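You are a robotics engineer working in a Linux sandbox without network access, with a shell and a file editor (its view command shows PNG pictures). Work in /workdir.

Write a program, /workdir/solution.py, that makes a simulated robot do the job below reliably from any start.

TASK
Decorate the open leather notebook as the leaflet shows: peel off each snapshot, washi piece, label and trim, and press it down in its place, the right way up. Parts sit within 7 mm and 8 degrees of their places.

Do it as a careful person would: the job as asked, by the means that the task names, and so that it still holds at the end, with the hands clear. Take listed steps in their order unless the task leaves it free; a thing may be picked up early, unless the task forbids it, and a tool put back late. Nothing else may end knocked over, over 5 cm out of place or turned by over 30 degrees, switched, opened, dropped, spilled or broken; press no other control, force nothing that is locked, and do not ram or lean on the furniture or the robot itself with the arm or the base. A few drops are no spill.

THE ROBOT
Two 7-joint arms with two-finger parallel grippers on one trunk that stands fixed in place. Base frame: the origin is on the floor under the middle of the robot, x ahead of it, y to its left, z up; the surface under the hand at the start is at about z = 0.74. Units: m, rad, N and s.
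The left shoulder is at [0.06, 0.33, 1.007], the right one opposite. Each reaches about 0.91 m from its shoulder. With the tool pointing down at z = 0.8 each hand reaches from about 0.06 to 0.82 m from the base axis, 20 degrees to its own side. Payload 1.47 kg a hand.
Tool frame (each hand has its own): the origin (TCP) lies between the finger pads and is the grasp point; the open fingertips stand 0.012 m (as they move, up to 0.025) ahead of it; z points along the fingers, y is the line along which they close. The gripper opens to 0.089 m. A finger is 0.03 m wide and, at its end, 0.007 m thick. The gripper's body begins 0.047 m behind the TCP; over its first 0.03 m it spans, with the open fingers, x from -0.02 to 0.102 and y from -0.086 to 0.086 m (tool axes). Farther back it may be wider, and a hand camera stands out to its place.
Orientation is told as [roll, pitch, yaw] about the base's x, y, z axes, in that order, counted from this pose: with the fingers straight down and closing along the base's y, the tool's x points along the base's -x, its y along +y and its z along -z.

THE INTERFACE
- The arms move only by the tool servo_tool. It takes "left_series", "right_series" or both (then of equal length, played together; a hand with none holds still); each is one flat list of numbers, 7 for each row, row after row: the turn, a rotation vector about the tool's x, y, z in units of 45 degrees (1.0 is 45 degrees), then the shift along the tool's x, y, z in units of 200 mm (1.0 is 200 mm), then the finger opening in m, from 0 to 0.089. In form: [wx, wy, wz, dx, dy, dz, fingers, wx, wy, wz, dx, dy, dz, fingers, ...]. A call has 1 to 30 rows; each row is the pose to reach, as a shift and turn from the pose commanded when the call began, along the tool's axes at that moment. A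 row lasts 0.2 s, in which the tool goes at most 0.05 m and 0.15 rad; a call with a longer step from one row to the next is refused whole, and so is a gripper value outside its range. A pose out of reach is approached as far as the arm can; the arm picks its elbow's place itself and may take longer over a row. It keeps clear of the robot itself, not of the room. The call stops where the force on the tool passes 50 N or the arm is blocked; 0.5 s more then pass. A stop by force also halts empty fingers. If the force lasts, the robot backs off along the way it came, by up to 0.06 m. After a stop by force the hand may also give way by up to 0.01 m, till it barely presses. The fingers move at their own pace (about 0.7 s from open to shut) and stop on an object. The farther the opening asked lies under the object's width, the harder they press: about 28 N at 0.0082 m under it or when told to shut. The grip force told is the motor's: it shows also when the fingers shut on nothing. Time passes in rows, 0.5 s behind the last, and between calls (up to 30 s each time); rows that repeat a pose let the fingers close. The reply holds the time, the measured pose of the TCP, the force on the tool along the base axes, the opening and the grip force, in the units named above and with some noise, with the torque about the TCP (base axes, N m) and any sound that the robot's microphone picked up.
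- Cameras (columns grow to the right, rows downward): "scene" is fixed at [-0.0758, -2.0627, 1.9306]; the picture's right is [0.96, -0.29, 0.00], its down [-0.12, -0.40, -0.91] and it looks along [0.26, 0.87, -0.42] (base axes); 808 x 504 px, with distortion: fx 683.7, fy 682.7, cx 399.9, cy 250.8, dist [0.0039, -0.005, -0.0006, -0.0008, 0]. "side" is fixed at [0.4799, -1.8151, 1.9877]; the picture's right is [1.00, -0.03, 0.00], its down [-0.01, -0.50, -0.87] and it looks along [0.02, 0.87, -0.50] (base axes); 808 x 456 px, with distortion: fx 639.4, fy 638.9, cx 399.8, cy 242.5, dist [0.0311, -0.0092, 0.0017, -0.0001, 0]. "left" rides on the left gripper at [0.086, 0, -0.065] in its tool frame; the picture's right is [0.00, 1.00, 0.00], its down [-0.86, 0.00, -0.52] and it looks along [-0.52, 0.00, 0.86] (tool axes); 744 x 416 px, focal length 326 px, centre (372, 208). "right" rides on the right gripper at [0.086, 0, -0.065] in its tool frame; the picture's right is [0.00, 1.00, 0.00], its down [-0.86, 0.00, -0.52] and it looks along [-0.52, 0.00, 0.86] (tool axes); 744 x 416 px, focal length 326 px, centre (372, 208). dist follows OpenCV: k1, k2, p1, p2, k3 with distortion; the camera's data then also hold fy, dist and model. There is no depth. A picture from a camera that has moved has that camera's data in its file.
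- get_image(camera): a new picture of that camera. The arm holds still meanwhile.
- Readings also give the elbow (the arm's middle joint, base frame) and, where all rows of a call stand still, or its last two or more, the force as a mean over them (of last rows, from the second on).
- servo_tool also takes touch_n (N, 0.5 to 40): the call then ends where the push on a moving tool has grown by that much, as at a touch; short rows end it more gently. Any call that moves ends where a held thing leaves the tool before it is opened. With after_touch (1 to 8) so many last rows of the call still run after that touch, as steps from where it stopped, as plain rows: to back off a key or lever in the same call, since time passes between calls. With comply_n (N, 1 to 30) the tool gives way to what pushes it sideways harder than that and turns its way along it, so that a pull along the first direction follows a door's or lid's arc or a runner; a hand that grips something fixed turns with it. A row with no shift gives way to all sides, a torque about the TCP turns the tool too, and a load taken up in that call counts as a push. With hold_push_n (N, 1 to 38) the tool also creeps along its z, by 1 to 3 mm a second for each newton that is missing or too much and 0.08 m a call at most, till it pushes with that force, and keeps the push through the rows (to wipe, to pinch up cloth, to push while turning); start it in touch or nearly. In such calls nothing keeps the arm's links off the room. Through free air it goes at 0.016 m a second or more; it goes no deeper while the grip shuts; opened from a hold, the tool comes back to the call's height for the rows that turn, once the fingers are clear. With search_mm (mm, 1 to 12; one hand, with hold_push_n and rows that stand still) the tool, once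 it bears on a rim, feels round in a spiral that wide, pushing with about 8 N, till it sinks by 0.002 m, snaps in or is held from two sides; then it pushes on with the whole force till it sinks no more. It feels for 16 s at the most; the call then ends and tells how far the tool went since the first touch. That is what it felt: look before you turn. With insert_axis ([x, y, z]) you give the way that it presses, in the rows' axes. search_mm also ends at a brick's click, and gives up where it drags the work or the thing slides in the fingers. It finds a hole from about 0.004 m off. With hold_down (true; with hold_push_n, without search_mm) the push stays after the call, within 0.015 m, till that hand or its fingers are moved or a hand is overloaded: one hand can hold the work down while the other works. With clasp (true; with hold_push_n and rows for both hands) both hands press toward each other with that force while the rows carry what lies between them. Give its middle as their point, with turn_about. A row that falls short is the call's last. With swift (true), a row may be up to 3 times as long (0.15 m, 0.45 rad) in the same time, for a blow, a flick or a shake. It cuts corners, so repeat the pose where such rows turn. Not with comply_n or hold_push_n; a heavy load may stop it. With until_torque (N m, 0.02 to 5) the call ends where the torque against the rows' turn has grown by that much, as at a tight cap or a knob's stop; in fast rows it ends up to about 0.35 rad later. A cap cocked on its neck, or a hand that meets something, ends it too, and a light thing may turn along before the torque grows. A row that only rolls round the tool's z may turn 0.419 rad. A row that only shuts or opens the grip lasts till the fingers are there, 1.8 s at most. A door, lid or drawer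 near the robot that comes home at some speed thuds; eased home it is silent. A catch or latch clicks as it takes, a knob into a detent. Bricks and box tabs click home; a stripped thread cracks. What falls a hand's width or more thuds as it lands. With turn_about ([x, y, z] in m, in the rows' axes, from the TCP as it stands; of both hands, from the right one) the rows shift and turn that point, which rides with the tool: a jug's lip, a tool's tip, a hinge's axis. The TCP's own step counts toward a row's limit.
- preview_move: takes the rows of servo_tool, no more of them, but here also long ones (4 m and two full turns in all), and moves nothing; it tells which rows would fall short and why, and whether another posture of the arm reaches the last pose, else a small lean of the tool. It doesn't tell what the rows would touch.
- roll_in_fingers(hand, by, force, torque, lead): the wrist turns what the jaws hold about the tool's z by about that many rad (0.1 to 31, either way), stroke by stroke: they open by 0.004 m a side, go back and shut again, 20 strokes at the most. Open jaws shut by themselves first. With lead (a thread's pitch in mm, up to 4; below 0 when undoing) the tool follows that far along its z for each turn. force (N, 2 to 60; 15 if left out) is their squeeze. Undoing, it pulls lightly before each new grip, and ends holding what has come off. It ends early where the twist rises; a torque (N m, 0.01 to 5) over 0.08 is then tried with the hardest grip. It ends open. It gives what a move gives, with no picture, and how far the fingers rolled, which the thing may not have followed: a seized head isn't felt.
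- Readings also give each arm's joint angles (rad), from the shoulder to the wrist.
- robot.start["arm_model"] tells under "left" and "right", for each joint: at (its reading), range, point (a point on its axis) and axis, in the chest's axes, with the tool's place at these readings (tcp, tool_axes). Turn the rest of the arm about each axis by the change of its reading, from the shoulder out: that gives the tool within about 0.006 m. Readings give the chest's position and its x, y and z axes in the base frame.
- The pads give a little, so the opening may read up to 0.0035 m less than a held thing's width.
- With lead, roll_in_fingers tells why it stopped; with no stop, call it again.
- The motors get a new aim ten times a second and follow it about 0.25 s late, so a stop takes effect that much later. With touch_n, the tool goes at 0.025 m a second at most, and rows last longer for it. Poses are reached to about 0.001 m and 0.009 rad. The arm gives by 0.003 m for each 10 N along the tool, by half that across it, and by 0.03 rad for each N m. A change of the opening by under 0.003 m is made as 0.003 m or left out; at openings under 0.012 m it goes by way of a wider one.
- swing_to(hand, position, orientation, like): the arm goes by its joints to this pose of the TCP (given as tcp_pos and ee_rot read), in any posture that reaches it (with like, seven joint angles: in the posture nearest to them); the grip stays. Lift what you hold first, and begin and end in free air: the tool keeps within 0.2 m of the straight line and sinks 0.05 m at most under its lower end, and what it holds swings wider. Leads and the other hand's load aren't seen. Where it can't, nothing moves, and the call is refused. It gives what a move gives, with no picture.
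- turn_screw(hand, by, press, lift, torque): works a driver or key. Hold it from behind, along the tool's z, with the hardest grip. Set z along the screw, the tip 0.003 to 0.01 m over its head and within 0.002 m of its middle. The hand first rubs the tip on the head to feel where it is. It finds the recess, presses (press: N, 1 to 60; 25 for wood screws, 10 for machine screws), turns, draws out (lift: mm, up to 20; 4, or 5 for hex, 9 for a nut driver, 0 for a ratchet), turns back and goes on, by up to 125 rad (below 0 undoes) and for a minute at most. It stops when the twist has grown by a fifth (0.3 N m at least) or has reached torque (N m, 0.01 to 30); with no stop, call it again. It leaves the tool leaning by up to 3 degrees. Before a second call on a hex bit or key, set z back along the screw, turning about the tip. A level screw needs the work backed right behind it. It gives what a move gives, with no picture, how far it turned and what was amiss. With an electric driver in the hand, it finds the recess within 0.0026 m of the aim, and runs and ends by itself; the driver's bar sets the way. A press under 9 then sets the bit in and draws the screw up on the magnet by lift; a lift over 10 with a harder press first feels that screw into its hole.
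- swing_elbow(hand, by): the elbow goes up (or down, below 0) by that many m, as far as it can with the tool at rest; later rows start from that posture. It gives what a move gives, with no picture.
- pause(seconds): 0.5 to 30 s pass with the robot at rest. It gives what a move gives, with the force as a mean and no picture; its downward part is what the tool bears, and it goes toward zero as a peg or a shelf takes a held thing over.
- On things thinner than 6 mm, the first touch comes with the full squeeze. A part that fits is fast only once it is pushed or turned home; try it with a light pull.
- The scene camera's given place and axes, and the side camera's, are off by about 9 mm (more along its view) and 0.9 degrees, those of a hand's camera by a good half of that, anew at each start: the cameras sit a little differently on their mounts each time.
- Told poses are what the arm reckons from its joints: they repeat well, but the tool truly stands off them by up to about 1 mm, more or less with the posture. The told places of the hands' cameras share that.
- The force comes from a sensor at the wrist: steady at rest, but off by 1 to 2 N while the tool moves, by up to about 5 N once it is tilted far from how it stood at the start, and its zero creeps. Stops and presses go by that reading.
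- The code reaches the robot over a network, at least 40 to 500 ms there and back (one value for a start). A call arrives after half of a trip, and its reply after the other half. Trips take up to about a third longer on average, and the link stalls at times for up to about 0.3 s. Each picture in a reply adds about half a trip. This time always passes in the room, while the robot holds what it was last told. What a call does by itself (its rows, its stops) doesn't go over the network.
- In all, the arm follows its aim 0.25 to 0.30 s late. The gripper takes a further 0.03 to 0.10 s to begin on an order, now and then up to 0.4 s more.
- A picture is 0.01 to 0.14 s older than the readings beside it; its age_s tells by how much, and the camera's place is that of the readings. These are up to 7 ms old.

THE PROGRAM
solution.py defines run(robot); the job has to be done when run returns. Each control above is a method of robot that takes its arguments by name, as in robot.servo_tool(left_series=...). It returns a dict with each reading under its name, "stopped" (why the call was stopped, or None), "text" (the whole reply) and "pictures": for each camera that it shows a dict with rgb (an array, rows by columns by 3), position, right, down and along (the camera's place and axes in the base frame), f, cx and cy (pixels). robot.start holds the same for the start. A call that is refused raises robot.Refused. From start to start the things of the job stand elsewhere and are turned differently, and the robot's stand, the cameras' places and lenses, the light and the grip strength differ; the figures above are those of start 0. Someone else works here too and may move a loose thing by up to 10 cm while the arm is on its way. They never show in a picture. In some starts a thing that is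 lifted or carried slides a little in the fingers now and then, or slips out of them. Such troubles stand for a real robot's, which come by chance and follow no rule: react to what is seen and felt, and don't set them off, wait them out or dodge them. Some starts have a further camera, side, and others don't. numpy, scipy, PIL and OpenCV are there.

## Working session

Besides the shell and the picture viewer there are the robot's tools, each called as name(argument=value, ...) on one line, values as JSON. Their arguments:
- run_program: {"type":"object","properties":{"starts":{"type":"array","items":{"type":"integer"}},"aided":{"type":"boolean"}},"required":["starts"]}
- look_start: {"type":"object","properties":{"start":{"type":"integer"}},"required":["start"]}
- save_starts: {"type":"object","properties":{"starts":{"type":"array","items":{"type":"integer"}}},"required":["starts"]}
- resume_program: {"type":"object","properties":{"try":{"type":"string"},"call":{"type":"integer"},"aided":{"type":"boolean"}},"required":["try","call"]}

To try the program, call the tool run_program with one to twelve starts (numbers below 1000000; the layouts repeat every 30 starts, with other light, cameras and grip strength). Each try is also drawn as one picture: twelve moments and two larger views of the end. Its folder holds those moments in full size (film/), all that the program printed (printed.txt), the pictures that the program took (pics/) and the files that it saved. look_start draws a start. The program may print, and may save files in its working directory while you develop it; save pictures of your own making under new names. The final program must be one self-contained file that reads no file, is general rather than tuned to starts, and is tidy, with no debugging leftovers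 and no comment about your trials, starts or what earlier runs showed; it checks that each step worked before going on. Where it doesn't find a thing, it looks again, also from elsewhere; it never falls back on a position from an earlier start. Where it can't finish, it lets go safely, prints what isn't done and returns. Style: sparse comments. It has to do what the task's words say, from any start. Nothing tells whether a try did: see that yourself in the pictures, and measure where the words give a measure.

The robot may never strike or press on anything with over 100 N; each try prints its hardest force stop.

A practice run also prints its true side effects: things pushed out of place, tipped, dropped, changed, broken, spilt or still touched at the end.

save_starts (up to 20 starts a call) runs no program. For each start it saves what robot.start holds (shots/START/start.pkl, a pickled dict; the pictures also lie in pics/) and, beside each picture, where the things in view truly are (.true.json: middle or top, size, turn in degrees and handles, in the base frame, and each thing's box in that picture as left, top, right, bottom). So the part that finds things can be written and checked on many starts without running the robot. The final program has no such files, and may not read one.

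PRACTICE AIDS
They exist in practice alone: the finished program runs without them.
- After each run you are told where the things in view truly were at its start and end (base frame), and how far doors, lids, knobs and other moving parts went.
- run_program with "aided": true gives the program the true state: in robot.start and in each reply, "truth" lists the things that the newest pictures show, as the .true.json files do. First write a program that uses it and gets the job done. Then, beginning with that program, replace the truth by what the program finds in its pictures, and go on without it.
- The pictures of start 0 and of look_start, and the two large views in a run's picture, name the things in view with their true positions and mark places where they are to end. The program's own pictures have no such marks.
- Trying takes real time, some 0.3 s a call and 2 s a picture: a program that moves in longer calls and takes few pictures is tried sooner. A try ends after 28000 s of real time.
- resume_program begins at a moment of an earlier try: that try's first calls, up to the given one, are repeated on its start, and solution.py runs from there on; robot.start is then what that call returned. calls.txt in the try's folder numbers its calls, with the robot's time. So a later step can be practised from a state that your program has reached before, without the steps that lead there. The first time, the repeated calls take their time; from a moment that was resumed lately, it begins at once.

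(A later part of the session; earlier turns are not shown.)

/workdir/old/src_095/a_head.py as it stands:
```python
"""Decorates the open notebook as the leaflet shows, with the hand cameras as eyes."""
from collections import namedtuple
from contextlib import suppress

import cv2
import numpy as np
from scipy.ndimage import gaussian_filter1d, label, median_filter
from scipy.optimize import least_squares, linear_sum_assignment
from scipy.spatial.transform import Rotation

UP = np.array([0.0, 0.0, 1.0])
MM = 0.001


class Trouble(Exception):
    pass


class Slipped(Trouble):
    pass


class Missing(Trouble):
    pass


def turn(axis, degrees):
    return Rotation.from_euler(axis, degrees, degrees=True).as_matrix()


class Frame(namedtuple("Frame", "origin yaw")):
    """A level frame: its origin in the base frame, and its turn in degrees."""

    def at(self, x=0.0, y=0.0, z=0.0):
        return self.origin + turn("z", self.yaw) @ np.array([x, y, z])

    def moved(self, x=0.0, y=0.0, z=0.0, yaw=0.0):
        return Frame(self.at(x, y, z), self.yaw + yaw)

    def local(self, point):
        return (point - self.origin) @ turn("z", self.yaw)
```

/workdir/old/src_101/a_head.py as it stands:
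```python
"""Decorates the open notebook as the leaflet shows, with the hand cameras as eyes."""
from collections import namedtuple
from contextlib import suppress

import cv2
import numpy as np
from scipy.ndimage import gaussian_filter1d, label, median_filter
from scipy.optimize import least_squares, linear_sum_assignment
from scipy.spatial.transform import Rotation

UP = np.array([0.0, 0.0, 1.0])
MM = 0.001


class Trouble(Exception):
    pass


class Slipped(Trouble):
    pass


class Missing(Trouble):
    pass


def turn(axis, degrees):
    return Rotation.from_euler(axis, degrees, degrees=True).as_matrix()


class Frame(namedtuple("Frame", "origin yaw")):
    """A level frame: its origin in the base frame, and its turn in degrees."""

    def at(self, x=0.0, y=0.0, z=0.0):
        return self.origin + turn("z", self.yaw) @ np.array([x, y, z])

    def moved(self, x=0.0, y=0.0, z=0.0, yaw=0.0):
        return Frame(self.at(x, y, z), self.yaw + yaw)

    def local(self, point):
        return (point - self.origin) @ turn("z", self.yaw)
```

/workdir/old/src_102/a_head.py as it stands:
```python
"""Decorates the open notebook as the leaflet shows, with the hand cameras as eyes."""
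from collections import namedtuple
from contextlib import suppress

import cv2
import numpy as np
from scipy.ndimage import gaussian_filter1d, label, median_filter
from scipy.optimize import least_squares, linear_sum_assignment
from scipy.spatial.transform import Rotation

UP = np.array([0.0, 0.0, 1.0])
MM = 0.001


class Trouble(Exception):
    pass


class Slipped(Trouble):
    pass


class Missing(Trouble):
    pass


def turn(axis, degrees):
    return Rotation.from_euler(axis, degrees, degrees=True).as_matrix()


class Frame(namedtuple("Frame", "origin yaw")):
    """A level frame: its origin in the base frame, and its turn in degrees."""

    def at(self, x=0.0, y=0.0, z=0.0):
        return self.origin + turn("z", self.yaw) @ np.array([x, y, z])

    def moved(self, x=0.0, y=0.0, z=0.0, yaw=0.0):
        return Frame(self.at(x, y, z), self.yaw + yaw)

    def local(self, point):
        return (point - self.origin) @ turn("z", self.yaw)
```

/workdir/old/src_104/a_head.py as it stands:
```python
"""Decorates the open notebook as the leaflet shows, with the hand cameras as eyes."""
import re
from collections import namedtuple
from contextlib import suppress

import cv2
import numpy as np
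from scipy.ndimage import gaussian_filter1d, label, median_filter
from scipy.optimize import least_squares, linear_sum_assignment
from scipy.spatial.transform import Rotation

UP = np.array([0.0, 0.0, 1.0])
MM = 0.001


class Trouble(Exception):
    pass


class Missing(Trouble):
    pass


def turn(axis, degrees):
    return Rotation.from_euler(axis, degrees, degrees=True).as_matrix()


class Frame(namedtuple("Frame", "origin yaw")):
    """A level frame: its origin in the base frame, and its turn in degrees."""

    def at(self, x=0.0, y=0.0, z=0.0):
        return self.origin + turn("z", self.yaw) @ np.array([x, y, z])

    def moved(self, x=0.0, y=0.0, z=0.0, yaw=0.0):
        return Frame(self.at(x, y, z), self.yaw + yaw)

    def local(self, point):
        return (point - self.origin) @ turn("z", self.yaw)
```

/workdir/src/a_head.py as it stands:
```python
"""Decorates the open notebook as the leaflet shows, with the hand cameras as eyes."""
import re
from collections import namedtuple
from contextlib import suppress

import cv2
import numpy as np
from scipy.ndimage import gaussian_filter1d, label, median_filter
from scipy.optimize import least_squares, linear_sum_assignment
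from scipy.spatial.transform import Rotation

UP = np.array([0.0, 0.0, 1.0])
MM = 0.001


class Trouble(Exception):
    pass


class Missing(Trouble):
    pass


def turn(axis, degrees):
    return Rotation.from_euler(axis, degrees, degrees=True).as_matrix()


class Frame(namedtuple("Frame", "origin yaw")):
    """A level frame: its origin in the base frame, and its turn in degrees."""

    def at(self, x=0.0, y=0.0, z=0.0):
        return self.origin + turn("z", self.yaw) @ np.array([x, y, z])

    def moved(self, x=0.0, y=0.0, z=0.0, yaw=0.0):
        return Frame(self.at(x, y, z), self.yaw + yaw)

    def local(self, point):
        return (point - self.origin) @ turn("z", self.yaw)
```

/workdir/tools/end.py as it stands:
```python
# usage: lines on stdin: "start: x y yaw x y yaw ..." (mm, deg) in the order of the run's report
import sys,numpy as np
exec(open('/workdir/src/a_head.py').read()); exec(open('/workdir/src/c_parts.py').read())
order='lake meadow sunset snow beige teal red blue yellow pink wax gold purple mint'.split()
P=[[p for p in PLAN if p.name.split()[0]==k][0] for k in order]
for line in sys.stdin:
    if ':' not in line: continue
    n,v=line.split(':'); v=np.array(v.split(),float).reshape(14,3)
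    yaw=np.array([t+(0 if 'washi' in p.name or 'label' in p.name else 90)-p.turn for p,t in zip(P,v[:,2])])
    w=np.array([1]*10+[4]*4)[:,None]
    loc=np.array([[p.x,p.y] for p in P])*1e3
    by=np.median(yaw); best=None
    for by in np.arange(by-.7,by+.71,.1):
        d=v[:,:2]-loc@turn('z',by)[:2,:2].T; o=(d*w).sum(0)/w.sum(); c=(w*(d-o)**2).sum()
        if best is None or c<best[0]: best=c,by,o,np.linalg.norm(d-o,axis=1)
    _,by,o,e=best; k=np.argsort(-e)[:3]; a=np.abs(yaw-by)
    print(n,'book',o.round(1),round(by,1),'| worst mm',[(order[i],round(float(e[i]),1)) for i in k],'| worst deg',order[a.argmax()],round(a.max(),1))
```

```bash
cd /workdir && python3 tools/end.py <<'E'
167: 501 117 -90 398 106 -90 507 -4 -90 415 -20 -90 443 110 -90 466 -3 -90 369 -8 -90 498 69 0 355 125 -90 346 -21 -90 352 77 -90 395 33 -90 433 31 -91 347 27 -91
157: 496 173 -89 397 162 -89 508 52 -89 418 39 -89 441 166 -89 468 54 -89 370 48 -88 497 125 2 355 180 -88 348 33 -89 352 132 -88 396 88 -89 436 89 -90 352 81 -89
160: 553 163 -89 455 154 -90 565 44 -89 473 31 -89 497 159 -89 525 49 -89 426 40 -89 555 118 0 411 173 -89 404 27 -89 408 125 -89 453 79 -89 494 79 -88 407 76 -89
163: 525 168 -91 411 166 -91 516 49 -91 424 40 -91 454 164 -91 476 53 -91 377 49 -91 508 123 0 366 183 -91 355 37 -91 362 135 -91 404 88 -92 444 88 -89 360 84 -91
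171: 497 26 -91 397 19 -91 506 -94 -91 414 -104 -90 441 23 -91 463 -92 -91 365 -94 -89 495 -19 0 353 39 -91 344 -107 -91 353 -10 -90 392 -55 -91 433 -56 -91 345 -59 -91
174: 538 32 -90 438 22 -89 548 -85 -89 459 -96 -90 484 28 -90 510 -85 -90 409 -91 -90 540 -15 1 395 43 -89 388 -103 -90 393 -6 -90 435 -50 -90 475 -49 -89 390 -55 -89
175: 552 211 -90 454 204 -90 563 96 -89 471 81 -90 498 208 -90 523 96 -90 424 88 -89 551 168 -1 411 223 -90 405 78 -89 408 175 -90 452 129 -90 491 129 -91 406 125 -89
176: 652 119 -90 551 111 -90 660 3 -90 569 -10 -90 599 115 -95 619 5 -90 522 -2 -89 651 75 0 506 132 -90 499 -15 -91 505 84 -90 552 39 -90 588 40 -88 502 35 -90
178: 502 169 -91 402 160 -90 510 47 -91 419 36 -90 449 165 -90 471 51 -90 373 46 -90 504 122 0 360 181 -91 351 34 -90 358 132 -91 403 88 -91 440 86 -90 354 82 -91
162: 605 162 -91 505 154 -91 613 45 -91 523 32 -90 549 156 -91 572 48 -91 474 43 -91 605 117 -1 463 175 -91 452 29 -91 460 127 -91 501 80 -91 542 82 -92 455 80 -91
E
```

```text
167 book [439.   51.3] -0.2 | worst mm [('lake', 5.6), ('snow', 3.6), ('yellow', 1.9)] | worst deg purple 0.8
157 book [440.2 108. ] 1.2 | worst mm [('mint', 3.0), ('yellow', 2.5), ('sunset', 2.4)] | worst deg purple 1.2
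160 book [496.8 100. ] 0.6 | worst mm [('teal', 3.5), ('wax', 2.2), ('mint', 2.0)] | worst deg purple 1.4
163 book [450.2 106.8] -1.7 | worst mm [('lake', 15.6), ('meadow', 2.6), ('wax', 2.6)] | worst deg purple 2.7
171 book [437.6 -36.4] -1.0 | worst mm [('sunset', 2.7), ('gold', 1.9), ('blue', 1.8)] | worst deg red 2.0
174 book [480.3 -30.3] 0.4 | worst mm [('snow', 3.0), ('meadow', 2.9), ('blue', 2.7)] | worst deg meadow 0.6
175 book [495.6 149.5] 0.4 | worst mm [('pink', 2.9), ('blue', 2.9), ('yellow', 2.2)] | worst deg blue 1.4
176 book [593.2  58.4] -0.1 | worst mm [('beige', 3.7), ('meadow', 3.0), ('gold', 2.2)] | worst deg beige 4.9
178 book [445.  105.7] -0.6 | worst mm [('sunset', 3.3), ('meadow', 2.7), ('snow', 2.6)] | worst deg meadow 0.6
162 book [546.3 100.6] -0.9 | worst mm [('beige', 2.9), ('meadow', 2.8), ('teal', 2.5)] | worst deg purple 1.1
```

```bash
cd /workdir && cat src/f_job.py
```

```text
# ---------------------------------------------------------------- the job

WORKSPACE = Frame(np.array([0.50, 0.0, 0.755]), 0.0)
SURVEY_SPOTS = [(0.40, 0.20), (0.33, 0.28), (0.48, 0.20)]
ELBOW_ROOM = 0.38      # to the left of the notebook's middle; blinds and a wall stand beyond
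NUDGES = [(-10, 0), (-5, 0), (5, 0), (10, 0), (0, -6), (0, 6)]
PRESS = 19.0


def over(frame, grasp, height, width=0.0, dip=90):
    return tips_at(frame.at(z=height), frame.yaw + grasp.yaw, (90 - dip) * grasp.side, width)


def view(frame, grasp):
    return over(frame, grasp, 0.09, 0.06, 80)


def press_spots(part, frame):
    if part.shape != "paper":
        return [frame.moved(z=TRIM)]
    side = part.width / 2 - 15 * MM
    rows = [side, -side] if side > 3 * MM else [0]
    return [frame.moved(x * part.length / 3, y) for k, x in enumerate([0, 1, -1]) for y in rows[::(-1) ** k]]


def taking_route(part, grasp, frame):
    sheet = Sheet(part, frame, grasp)
    scoop, hanging = sheet.scoop(grasp.pick), sheet.unroll(grasp.pick)[0]
    return [scoop[0].shifted(0.085 * UP), scoop[2], hanging, hanging.shifted(0.06 * UP)]


def laying_route(part, grasp, frame):
    sheet = Sheet(part, frame, grasp)
    hanging, *_, flat = sheet.unroll(grasp.lay)
    return [sheet.unroll(78)[0].shifted(0.085 * UP), hanging, flat, sheet.pin(0)[0]]


def moving_route(grasp, start, goal):
    return [view(start, grasp), over(start, grasp, 0), over(goal, grasp, 0), view(goal, grasp)]


def pressing_route(part, grasp, frame):
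    return [view(frame, grasp), *(over(spot, grasp, 0) for spot in press_spots(part, frame))]


def near(frame, goal, shift, degrees):
    return np.linalg.norm(goal.local(frame.origin)[:2]) <= shift and abs((frame.yaw - goal.yaw + 180) % 360 - 180) <= degrees


class Job:
    def __init__(self, robot):
        self.robot = robot
        self.hands = [Hand(robot, "left"), Hand(robot, "right")]
        self.book = self.board = WORKSPACE
        self.shelved, self.homes, self.portraits, self.laid, self.tried = {}, {}, {}, set(), []
        self.depth = 8 * MM

    def target(self, part):
        return self.book.moved(part.x, part.y, yaw=part.turn)

    def laying_place(self, part):
        """A sheet creeps forward a little as it is let go."""
        return self.target(part).moved(-MM)

    def make_room(self, hand):
        for other in self.hands:
            if other is not hand:
                other.park()

    # ------------------------------------------------------------ looking

    def look(self, hand):
        data = self.robot.get_image(camera=hand.name)["pictures"][hand.name]
        return Picture(hand, data, float(hand.read("grip_width")))

    def overlook(self, hands, x, y, spread, height=0.39):
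        """Pictures from high up, with the hands to both sides of a spot. Empty fingers open, to hide less."""
        for hand in sorted(hands, key=lambda hand: hand.pose.tcp[1] * hand.sign):
            spot = np.array([x, y + spread * hand.sign, self.book.origin[2] + height])
            hand.begin([Pose(spot, 0.0, 0.0, 0.0, hand.pose.width if hand.holds() else WIDE)], within=0.1)
        return [self.look(hand) for hand in hands]

    def spot_book(self, pictures):
        guess = Frame(np.r_[WORKSPACE.origin[:2], self.book.origin[2]], 0.0)
        match = max((search([picture], BOOK_OUTLINE, guess, (0.22, 0.32), around(36, 3), 4 * MM, in_sight=0.9)
                     for picture in pictures), key=lambda m: m.score)
        if match.score > BOOK_SEEN:
            self.book = match.frame
        return match.score > BOOK_SEEN

    def find_book(self, hands):
        if not any(self.spot_book(self.overlook(hands, x, 0, spread)) for x, spread in SURVEY_SPOTS):
            raise Trouble("the notebook is not to be seen")

    def view_shelves(self, count):
        self.find_book(self.hands)
        return self.overlook(self.hands, *self.book.at(0.015 * count - 0.10)[:2], 0.25 + 0.02 * count)

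    def rough_book(self, picture, reach, in_sight=0.4):
        return search([picture], BOOK_OUTLINE, self.book, reach, around(4, 1), 1.5 * MM, in_sight=in_sight).frame

    def track_book(self, picture):
        """Follows the notebook, which lies loose. Returns whether it showed about where it was expected."""
        fit, starts = fit_pages([picture], [self.book]), [self.rough_book(picture, (0.11, 0.015), 1.0)]
        if fit.score < 0.93:
            starts += [self.book.moved(x * MM, y * MM) for x, y in NUDGES]
        rival = max((fit_pages([picture], [start]) for start in starts), key=lambda fit: fit.support)
        if rival.support > fit.support + 12:
            fit = rival
        if fit.score >= RIM_SEEN:
            self.book = fit.frame
        return fit.score >= RIM_SEEN

    def hover(self, part, grasp, route):
        """Begins a route over the part's place, and looks where the notebook lies now."""
        for _ in range(3):
            grasp.hand.begin(route(part, grasp, self.target(part)))
            picture = self.look(grasp.hand)
            if self.track_book(picture):
                return picture
            self.find_book([grasp.hand])
        raise Trouble("the notebook is not where it was seen")

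    def touch_page(self, hand):
        hand.begin([tips_at(self.book.at(0, 0.03 * hand.sign, z), 90 * hand.sign) for z in (0.12, 0)])
        hand.move(hand.pose.shifted(-0.08 * UP))
        if not hand.feel(0.08, 3, 4 * MM):
            raise Trouble("the page is not to be felt")
        hand.move(hand.pose.shifted(5 * MM * UP))
        hand.feel(0.012, 4)
        self.book = Frame(np.r_[self.book.origin[:2], hand.tip_height()], self.book.yaw)
        hand.rise(hand.pose.tcp[2] + 0.08)

    def calibrate(self, overview):
        """Learns how the camera sits on its mount, from views of the notebook all round."""
        hand, pictures = overview.hand, [overview]
        for yaw, lean in [(90, 20), (90, -20), (180, 0), (270, 20), (270, -20)]:
            for back in (0.0, 0.04, 0.08):
                pose = tips_at(self.book.at(-back, back * hand.sign / 2), self.book.yaw + yaw * hand.sign, lean, WIDE)
                pose = pose.shifted(0.02 * pose.axes[:, 0] - 0.11 * pose.axes[:, 2])
                if hand.arm.best_ease([pose]) > 0.3:
                    hand.begin([pose], within=0.03)
                    pictures.append(self.look(hand))
                    break
        match = fit_pages(pictures, [self.rough_book(picture, 0.025) for picture in pictures], calibrate=True)
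        if len(pictures) < 3 or match.score < RIM_SEEN:
            raise Trouble(f"the {hand.name} camera's views of the notebook do not agree")
        self.book = match.frame

    def prepare(self, count):
        overviews = self.view_shelves(count)
        for overview in overviews:
            arm = overview.hand.arm
            arm.elbow_room = max(arm.elbow_room, self.book.origin[1] + ELBOW_ROOM)
            self.make_room(overview.hand)
            if overview is overviews[0]:
                self.touch_page(overview.hand)
                self.spot_book(overviews)
            self.calibrate(overview)
        self.take_stock(overviews, PLAN)

    def take_stock(self, overviews, parts):
        self.board = find_board(overviews, self.book)
        self.shelved = sort_out(overviews, self.board, parts)

    def find(self, part, count):
        """Roughly where the part lies."""
        if count or part not in self.shelved:
            self.take_stock(self.view_shelves(count), [later for later in PLAN[PLAN.index(part):] if later not in self.laid])
        if part in self.laid:
            return self.target(part)
        if part in self.homes:
            return self.seek_sheet(part) if part.shape == "paper" else self.seek_trim(part)
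        if part in self.shelved:
            return self.shelved[part]
        raise Trouble("it does not show on the shelves")

    def seek_sheet(self, part):
        """Looks for a sheet that got away on its shelf; if it is not there, it may have come down in its place."""
        home, hand = self.board.moved(*self.homes[part]), self.hands[int(self.homes[part][1] < 0)]
        self.make_room(hand)
        pictures = self.overlook([hand], *home.at(-0.04)[:2], 0, 0.2)
        match = search(pictures, outline_of(part), home, (0.035, 0.015), around(36, 2), MM, different, part.colour)
        return match.frame if match.score > SHEET_SEEN else self.target(part)

    def seek_trim(self, part):
        """Looks for a trim that got away: on its shelf, on the pages and on the board."""
        x, y, z = min(SHELVES, key=lambda shelf: np.linalg.norm(shelf - self.homes[part]))
        hand, turns = self.hands[int(y < 0)], around(0 if part.shape in ROUND else HALF_PERIOD[part.shape], 9)
        self.make_room(hand)
        for place, half in [(self.board.moved(x, y, z), SHELF_HALF), (self.book, PAGES_HALF),
                            (self.board.moved(x / 2, 0.7 * y, -BOOK), (0.13, 0.23))]:
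            pictures = self.overlook([hand], *place.at(-0.05)[:2], 0, 0.2)
            match = search(pictures, outline_of(part), place, half, turns, MM, contrast_of(part), part.colour)
            if match.score > TRIM_SEEN:
                return match.frame
        raise Trouble("it is not to be found")

    def behold(self, part, picture, guess):
        frame = recognise(picture, self.portraits[part], guess) if part in self.portraits else pinpoint(picture, part, guess)
        if frame is None:
            raise Missing("it does not show where it should")
        return frame

    def inspect(self, part, grasp):
        return self.behold(part, self.hover(part, grasp, pressing_route), self.target(part))

    # ------------------------------------------------------------ choosing a grasp

    def grasps(self, part, routes):
        """The ways to take a part that leave the arm some ease, the best first."""
        # A star lies still between the fingers with one point against two.
        ways = [(yaw, 0, 90, 90) for yaw in ((18, -18, 162, 198) if part.shape == "star" else (0, 180))]
        if part.shape == "paper":
            ways = [(180 + 90 * side, side, *dips) for side in (1, -1) for dips in DIPS]
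        merits = {}
        for grasp in (Grasp(hand, *way) for hand in self.hands for way in ways):
            ease = np.array([min(grasp.hand.arm.best_ease(route), 0.7) for route in routes(grasp)])
            if ease.min() > -0.25:
                # Wide sheets stick hardest, and come off best with the fingers held low.
                merits[grasp] = np.log(ease + 0.3).sum() - grasp.pick * part.width - self.tried.count((part, grasp))
        return sorted(merits, key=merits.get, reverse=True)

    def choose(self, part, routes):
        """Returns a grasp, with its hand at the start of the first route."""
        for grasp in self.grasps(part, routes):
            route = routes(grasp)[0]
            self.tried.append((part, grasp))
            self.make_room(grasp.hand)
            with suppress(Trouble):
                grasp.hand.begin(route)
                if grasp.hand.reaches(route):
                    return grasp
        raise Trouble("it is out of reach")

    # ------------------------------------------------------------ paper parts

    def within_reach(self, part, frame):
        """A sheet that has been pushed back is taken by less of its tab, so that the finger clears the shelf."""
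        place = self.board.local(frame.origin)
        lacking = LEAST_OVERHANG - overhang(part) + place[0] - self.homes.setdefault(part, place)[0]
        if lacking > 0.7 * BITE:
            raise Trouble("it lies too far back on its shelf")
        return frame.moved(-max(lacking, 0))

    def peel(self, part, grasp, source):
        hand, sheet = grasp.hand, Sheet(part, source, grasp)
        start, *scoop = sheet.scoop(grasp.pick)
        hand.move(start.shifted(0.03 * UP))
        hand.move(start, step=0.015, within=1.5 * MM)
        unloaded = hand.read("force")[2]
        hand.play(*scoop)
        hand.play(*sheet.pinch(grasp.pick, start.width))
        hand.play(hand.pose.shifted(4.5 * MM * UP), step=2.5 * MM)
        for degrees in (3, 4, 5, 6, None):
            if unloaded - hand.read("force")[2] < 2:
                break
            if not degrees:
                raise Trouble("it does not come off")
            hand.wiggle(degrees)
            hand.play(hand.pose.shifted(1.5 * MM * UP))
        flat, *lifting = sheet.unroll(grasp.pick)[::-1]
        hand.play(*(pose.shifted(hand.pose.tcp - flat.tcp) for pose in lifting), step=6 * MM)
        hand.rise(self.book.origin[2] + 0.14 + part.length)

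    def lay(self, part, grasp):
        """Lays the sheet flat in its place, still holding its tab. Returns the poses that go with that place."""
        hand = grasp.hand
        hand.check_hold()
        self.hover(part, grasp, laying_route)
        hand.check_hold()
        flat = self.portraits[part].copy()
        flat[:len(flat) // 3 + 7] = 0
        aim = self.laying_place(part)
        for last in (False, False, True):
            # It is checked with its hinge clear of the page, as it would stick if it were pressed.
            sheet = Sheet(part, aim, grasp)
            way = [pose.shifted(5 * MM * UP) for pose in sheet.unroll(grasp.lay)]
            hand.move(way[0].shifted(6 * MM * UP), step=0.02, within=2 * MM)
            unloaded = hand.read("force")[2]
            hand.play(*way, step=6 * MM)
            picture = self.look(hand)
            still, place = self.track_book(picture), self.laying_place(part)
            frame = recognise(picture, flat, place.moved(z=MM), HELD_PRINT_SEEN)
            if last or still and near(frame or aim, place, 3.7 * MM, 0.32 / np.hypot(part.length, part.width)):
                break
            hand.play(hand.pose.shifted(4 * MM * UP))
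            if hand.read("force")[2] < unloaded - 2.5:
                break
            hand.play(*way[-2::-1], way[0].shifted(6 * MM * UP), step=6 * MM)
            if still and frame:
                aim = aim.moved(*0.8 * frame.local(place.origin)[:2], yaw=0.7 * (place.yaw - frame.yaw))
            else:
                self.hover(part, grasp, laying_route)
                aim = self.laying_place(part)
        return sheet

    def release(self, hand, sheet, dip):
        """Pins the part before letting go, or the springy flap would push it away."""
        hand.play(*sheet.stand_up(dip))
        unloaded = hand.read("force")[2]
        for depth in 0.6 * self.depth + np.arange(3) * 4 * MM:
            hand.play(*sheet.pin(depth))
            if hand.tip_height() < self.book.origin[2] + 1.5 * MM or hand.read("force")[2] - unloaded > PRESS:
                break
        hand.play(*sheet.spread(0.5 * self.depth))
        hand.play(hand.pose.shifted(0.02 * UP), step=7 * MM)
        hand.resync()

    def transfer(self, part, guess):
        """Peels a sheet off its shelf and lays it in its place. Returns the grasp."""
        target = self.target(part)
        grasp = self.choose(part, lambda grasp: [taking_route(part, grasp, guess), laying_route(part, grasp, target),
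                                                 pressing_route(part, grasp, target)])
        picture = self.look(grasp.hand)
        # A sheet that got away has just been found from close by, so its place is known well.
        frame = pinpoint(picture, part, guess, 6 * MM) if part in self.homes else pinpoint(picture, part, guess)
        if frame is None:
            raise Trouble("it is not where it was seen")
        self.portraits[part] = portray(picture, part, frame)
        self.peel(part, grasp, self.within_reach(part, frame))
        try:
            sheet = self.lay(part, grasp)
        except Trouble:
            grasp.hand.check_hold()
            grasp.hand.park()
            sheet = self.lay(part, grasp)
        self.laid.add(part)
        self.release(grasp.hand, sheet, grasp.lay)
        return grasp

    # ------------------------------------------------------------ trims

    def carry(self, part, grasp, start):
        """Keeps the trim low, so that it would not fall far."""
        hand, shut = grasp.hand, part.width - 8 * MM
        hand.move(over(start, grasp, 0.015, part.width + 0.014), within=1.5 * MM)
        if hand.feel(13.8 * MM, 6, 3 * MM) and hand.tip_height() > start.origin[2] + 3 * MM:
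            raise Trouble("the fingers do not get down beside it")
        hand.play(*(hand.pose._replace(width=width) for width in (part.width - 2 * MM, shut)))
        hand.play(hand.pose.shifted(5 * MM * UP))
        hand.move(over(start, grasp, self.book.at(z=0.055)[2] - start.origin[2], shut), over(self.target(part), grasp, 0.055, shut),
                  step=0.02)
        hand.check_hold()
        if not self.track_book(self.look(hand)):
            self.find_book([hand])
            hand.begin([over(self.target(part), grasp, height, shut) for height in (0.055, 0)])
        hand.move(over(self.target(part), grasp, 0.012, shut), within=1.5 * MM)
        hand.check_hold()
        hand.play(over(self.target(part), grasp, 1.2 * MM, shut))
        hand.play(hand.pose._replace(width=part.width + 8 * MM))
        hand.move(hand.pose.shifted(0.012 * UP), step=5 * MM)

    def fetch(self, part, guess):
        """Moves a trim to its place, and again if it came down askew. Returns the grasp, and where the trim lies."""
        target = self.target(part)
        grasp = self.choose(part, lambda grasp: [moving_route(grasp, guess, target), pressing_route(part, grasp, target)])
        frame = self.behold(part, self.look(grasp.hand), guess)
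        self.homes.setdefault(part, self.board.local(frame.origin))
        for _ in range(4):
            if not near(frame, self.target(part), 3.5 * MM, 4.5):
                self.carry(part, grasp, frame)
                frame = self.inspect(part, grasp)
        return grasp, frame

    # ------------------------------------------------------------ every part

    def press(self, part, grasp, frame, wipe=False):
        hand, spots = grasp.hand, press_spots(part, frame)
        hand.move(over(spots[0], grasp, 0.012), within=2 * MM)
        unloaded, last = hand.read("force")[2], spots[0]
        for spot in spots:
            for _ in range(3):
                heights = [5 * MM, 2.5 * MM, 0, -2.5 * MM, *[-self.depth] * 3]
                hand.play(*[over(last, grasp, 5 * MM)] * 2, *(over(spot, grasp, height) for height in heights), step=0.016)
                force, last = hand.read("force")[2] - unloaded, spot
                self.depth = np.clip(self.depth + (PRESS - force) * 0.3 * MM, 3 * MM, 14 * MM)
                if force > 0.7 * PRESS:
                    break
            else:
                raise Trouble("it could not be pressed down firmly")
        if wipe:
            hand.play(*[hand.pose._replace(width=6 * MM)] * 2)
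        hand.move(hand.pose.shifted(0.025 * UP))

    def wipe_off(self, part, grasp):
        """A trim may cling to a fingertip. It comes off when the fingers part while they press."""
        for _ in range(3):
            self.press(part, grasp, self.target(part), wipe=True)
            with suppress(Missing):
                return self.inspect(part, grasp)

    def fix(self, part, grasp, frame):
        self.press(part, grasp, frame)
        try:
            frame = self.inspect(part, grasp)
        except Missing:
            if part.shape != "paper":
                self.wipe_off(part, grasp)
            raise
        if not near(frame, self.target(part), 7 * MM, 8):
            raise Trouble("it sits off its place")

    def stick(self, part, guess):
        if part.shape != "paper":
            return self.fix(part, *self.fetch(part, guess))
        shelved = guess.origin[2] > self.book.origin[2] + 0.01
        grasp = self.transfer(part, guess) if shelved else self.choose(part, lambda grasp: [pressing_route(part, grasp, guess)])
        try:
            frame = self.inspect(part, grasp)
        except Missing:
            if part not in self.laid:
                raise
            frame = self.target(part)
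        self.fix(part, grasp, frame)

    def let_go(self):
        """Sets down what a hand may still hold, and draws the hands back."""
        for hand in self.hands:
            try:
                hand.resync()
                if hand.pose.tcp[2] < 1.25:
                    if hand.holds():
                        hand.feel(hand.pose.tcp[2] - self.book.origin[2], 3, 8 * MM)
                    hand.play(hand.pose._replace(width=min(float(hand.read("grip_width")) + 0.03, WIDE)))
                    hand.move(hand.pose.shifted(-0.03 * hand.pose.axes[:, 2]), step=0.01, within=0.03)
                    hand.rise(CLEAR)
            except (Trouble, self.robot.Refused) as trouble:
                print(f"Drawing back: {trouble}")

    def attempt(self, name, step, tries):
        for count in range(tries):
            try:
                step(count)
                return True
            except (Trouble, self.robot.Refused) as trouble:
                print(f"{name}: {trouble}")
                self.let_go()
        return False


def run(robot):
    job = Job(robot)
    left = [part.name for part in PLAN]
    if job.attempt("Getting ready", job.prepare, 2):
        left = [part.name for part in PLAN
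                if not job.attempt(part.name, lambda count: job.stick(part, job.find(part, count)), 4)]
    for hand in job.hands:
        job.attempt("Parking", lambda _: hand.park(), 2)
    print(f"Not done: {', '.join(left)}" if left else "All parts are pressed down in their places.")
```

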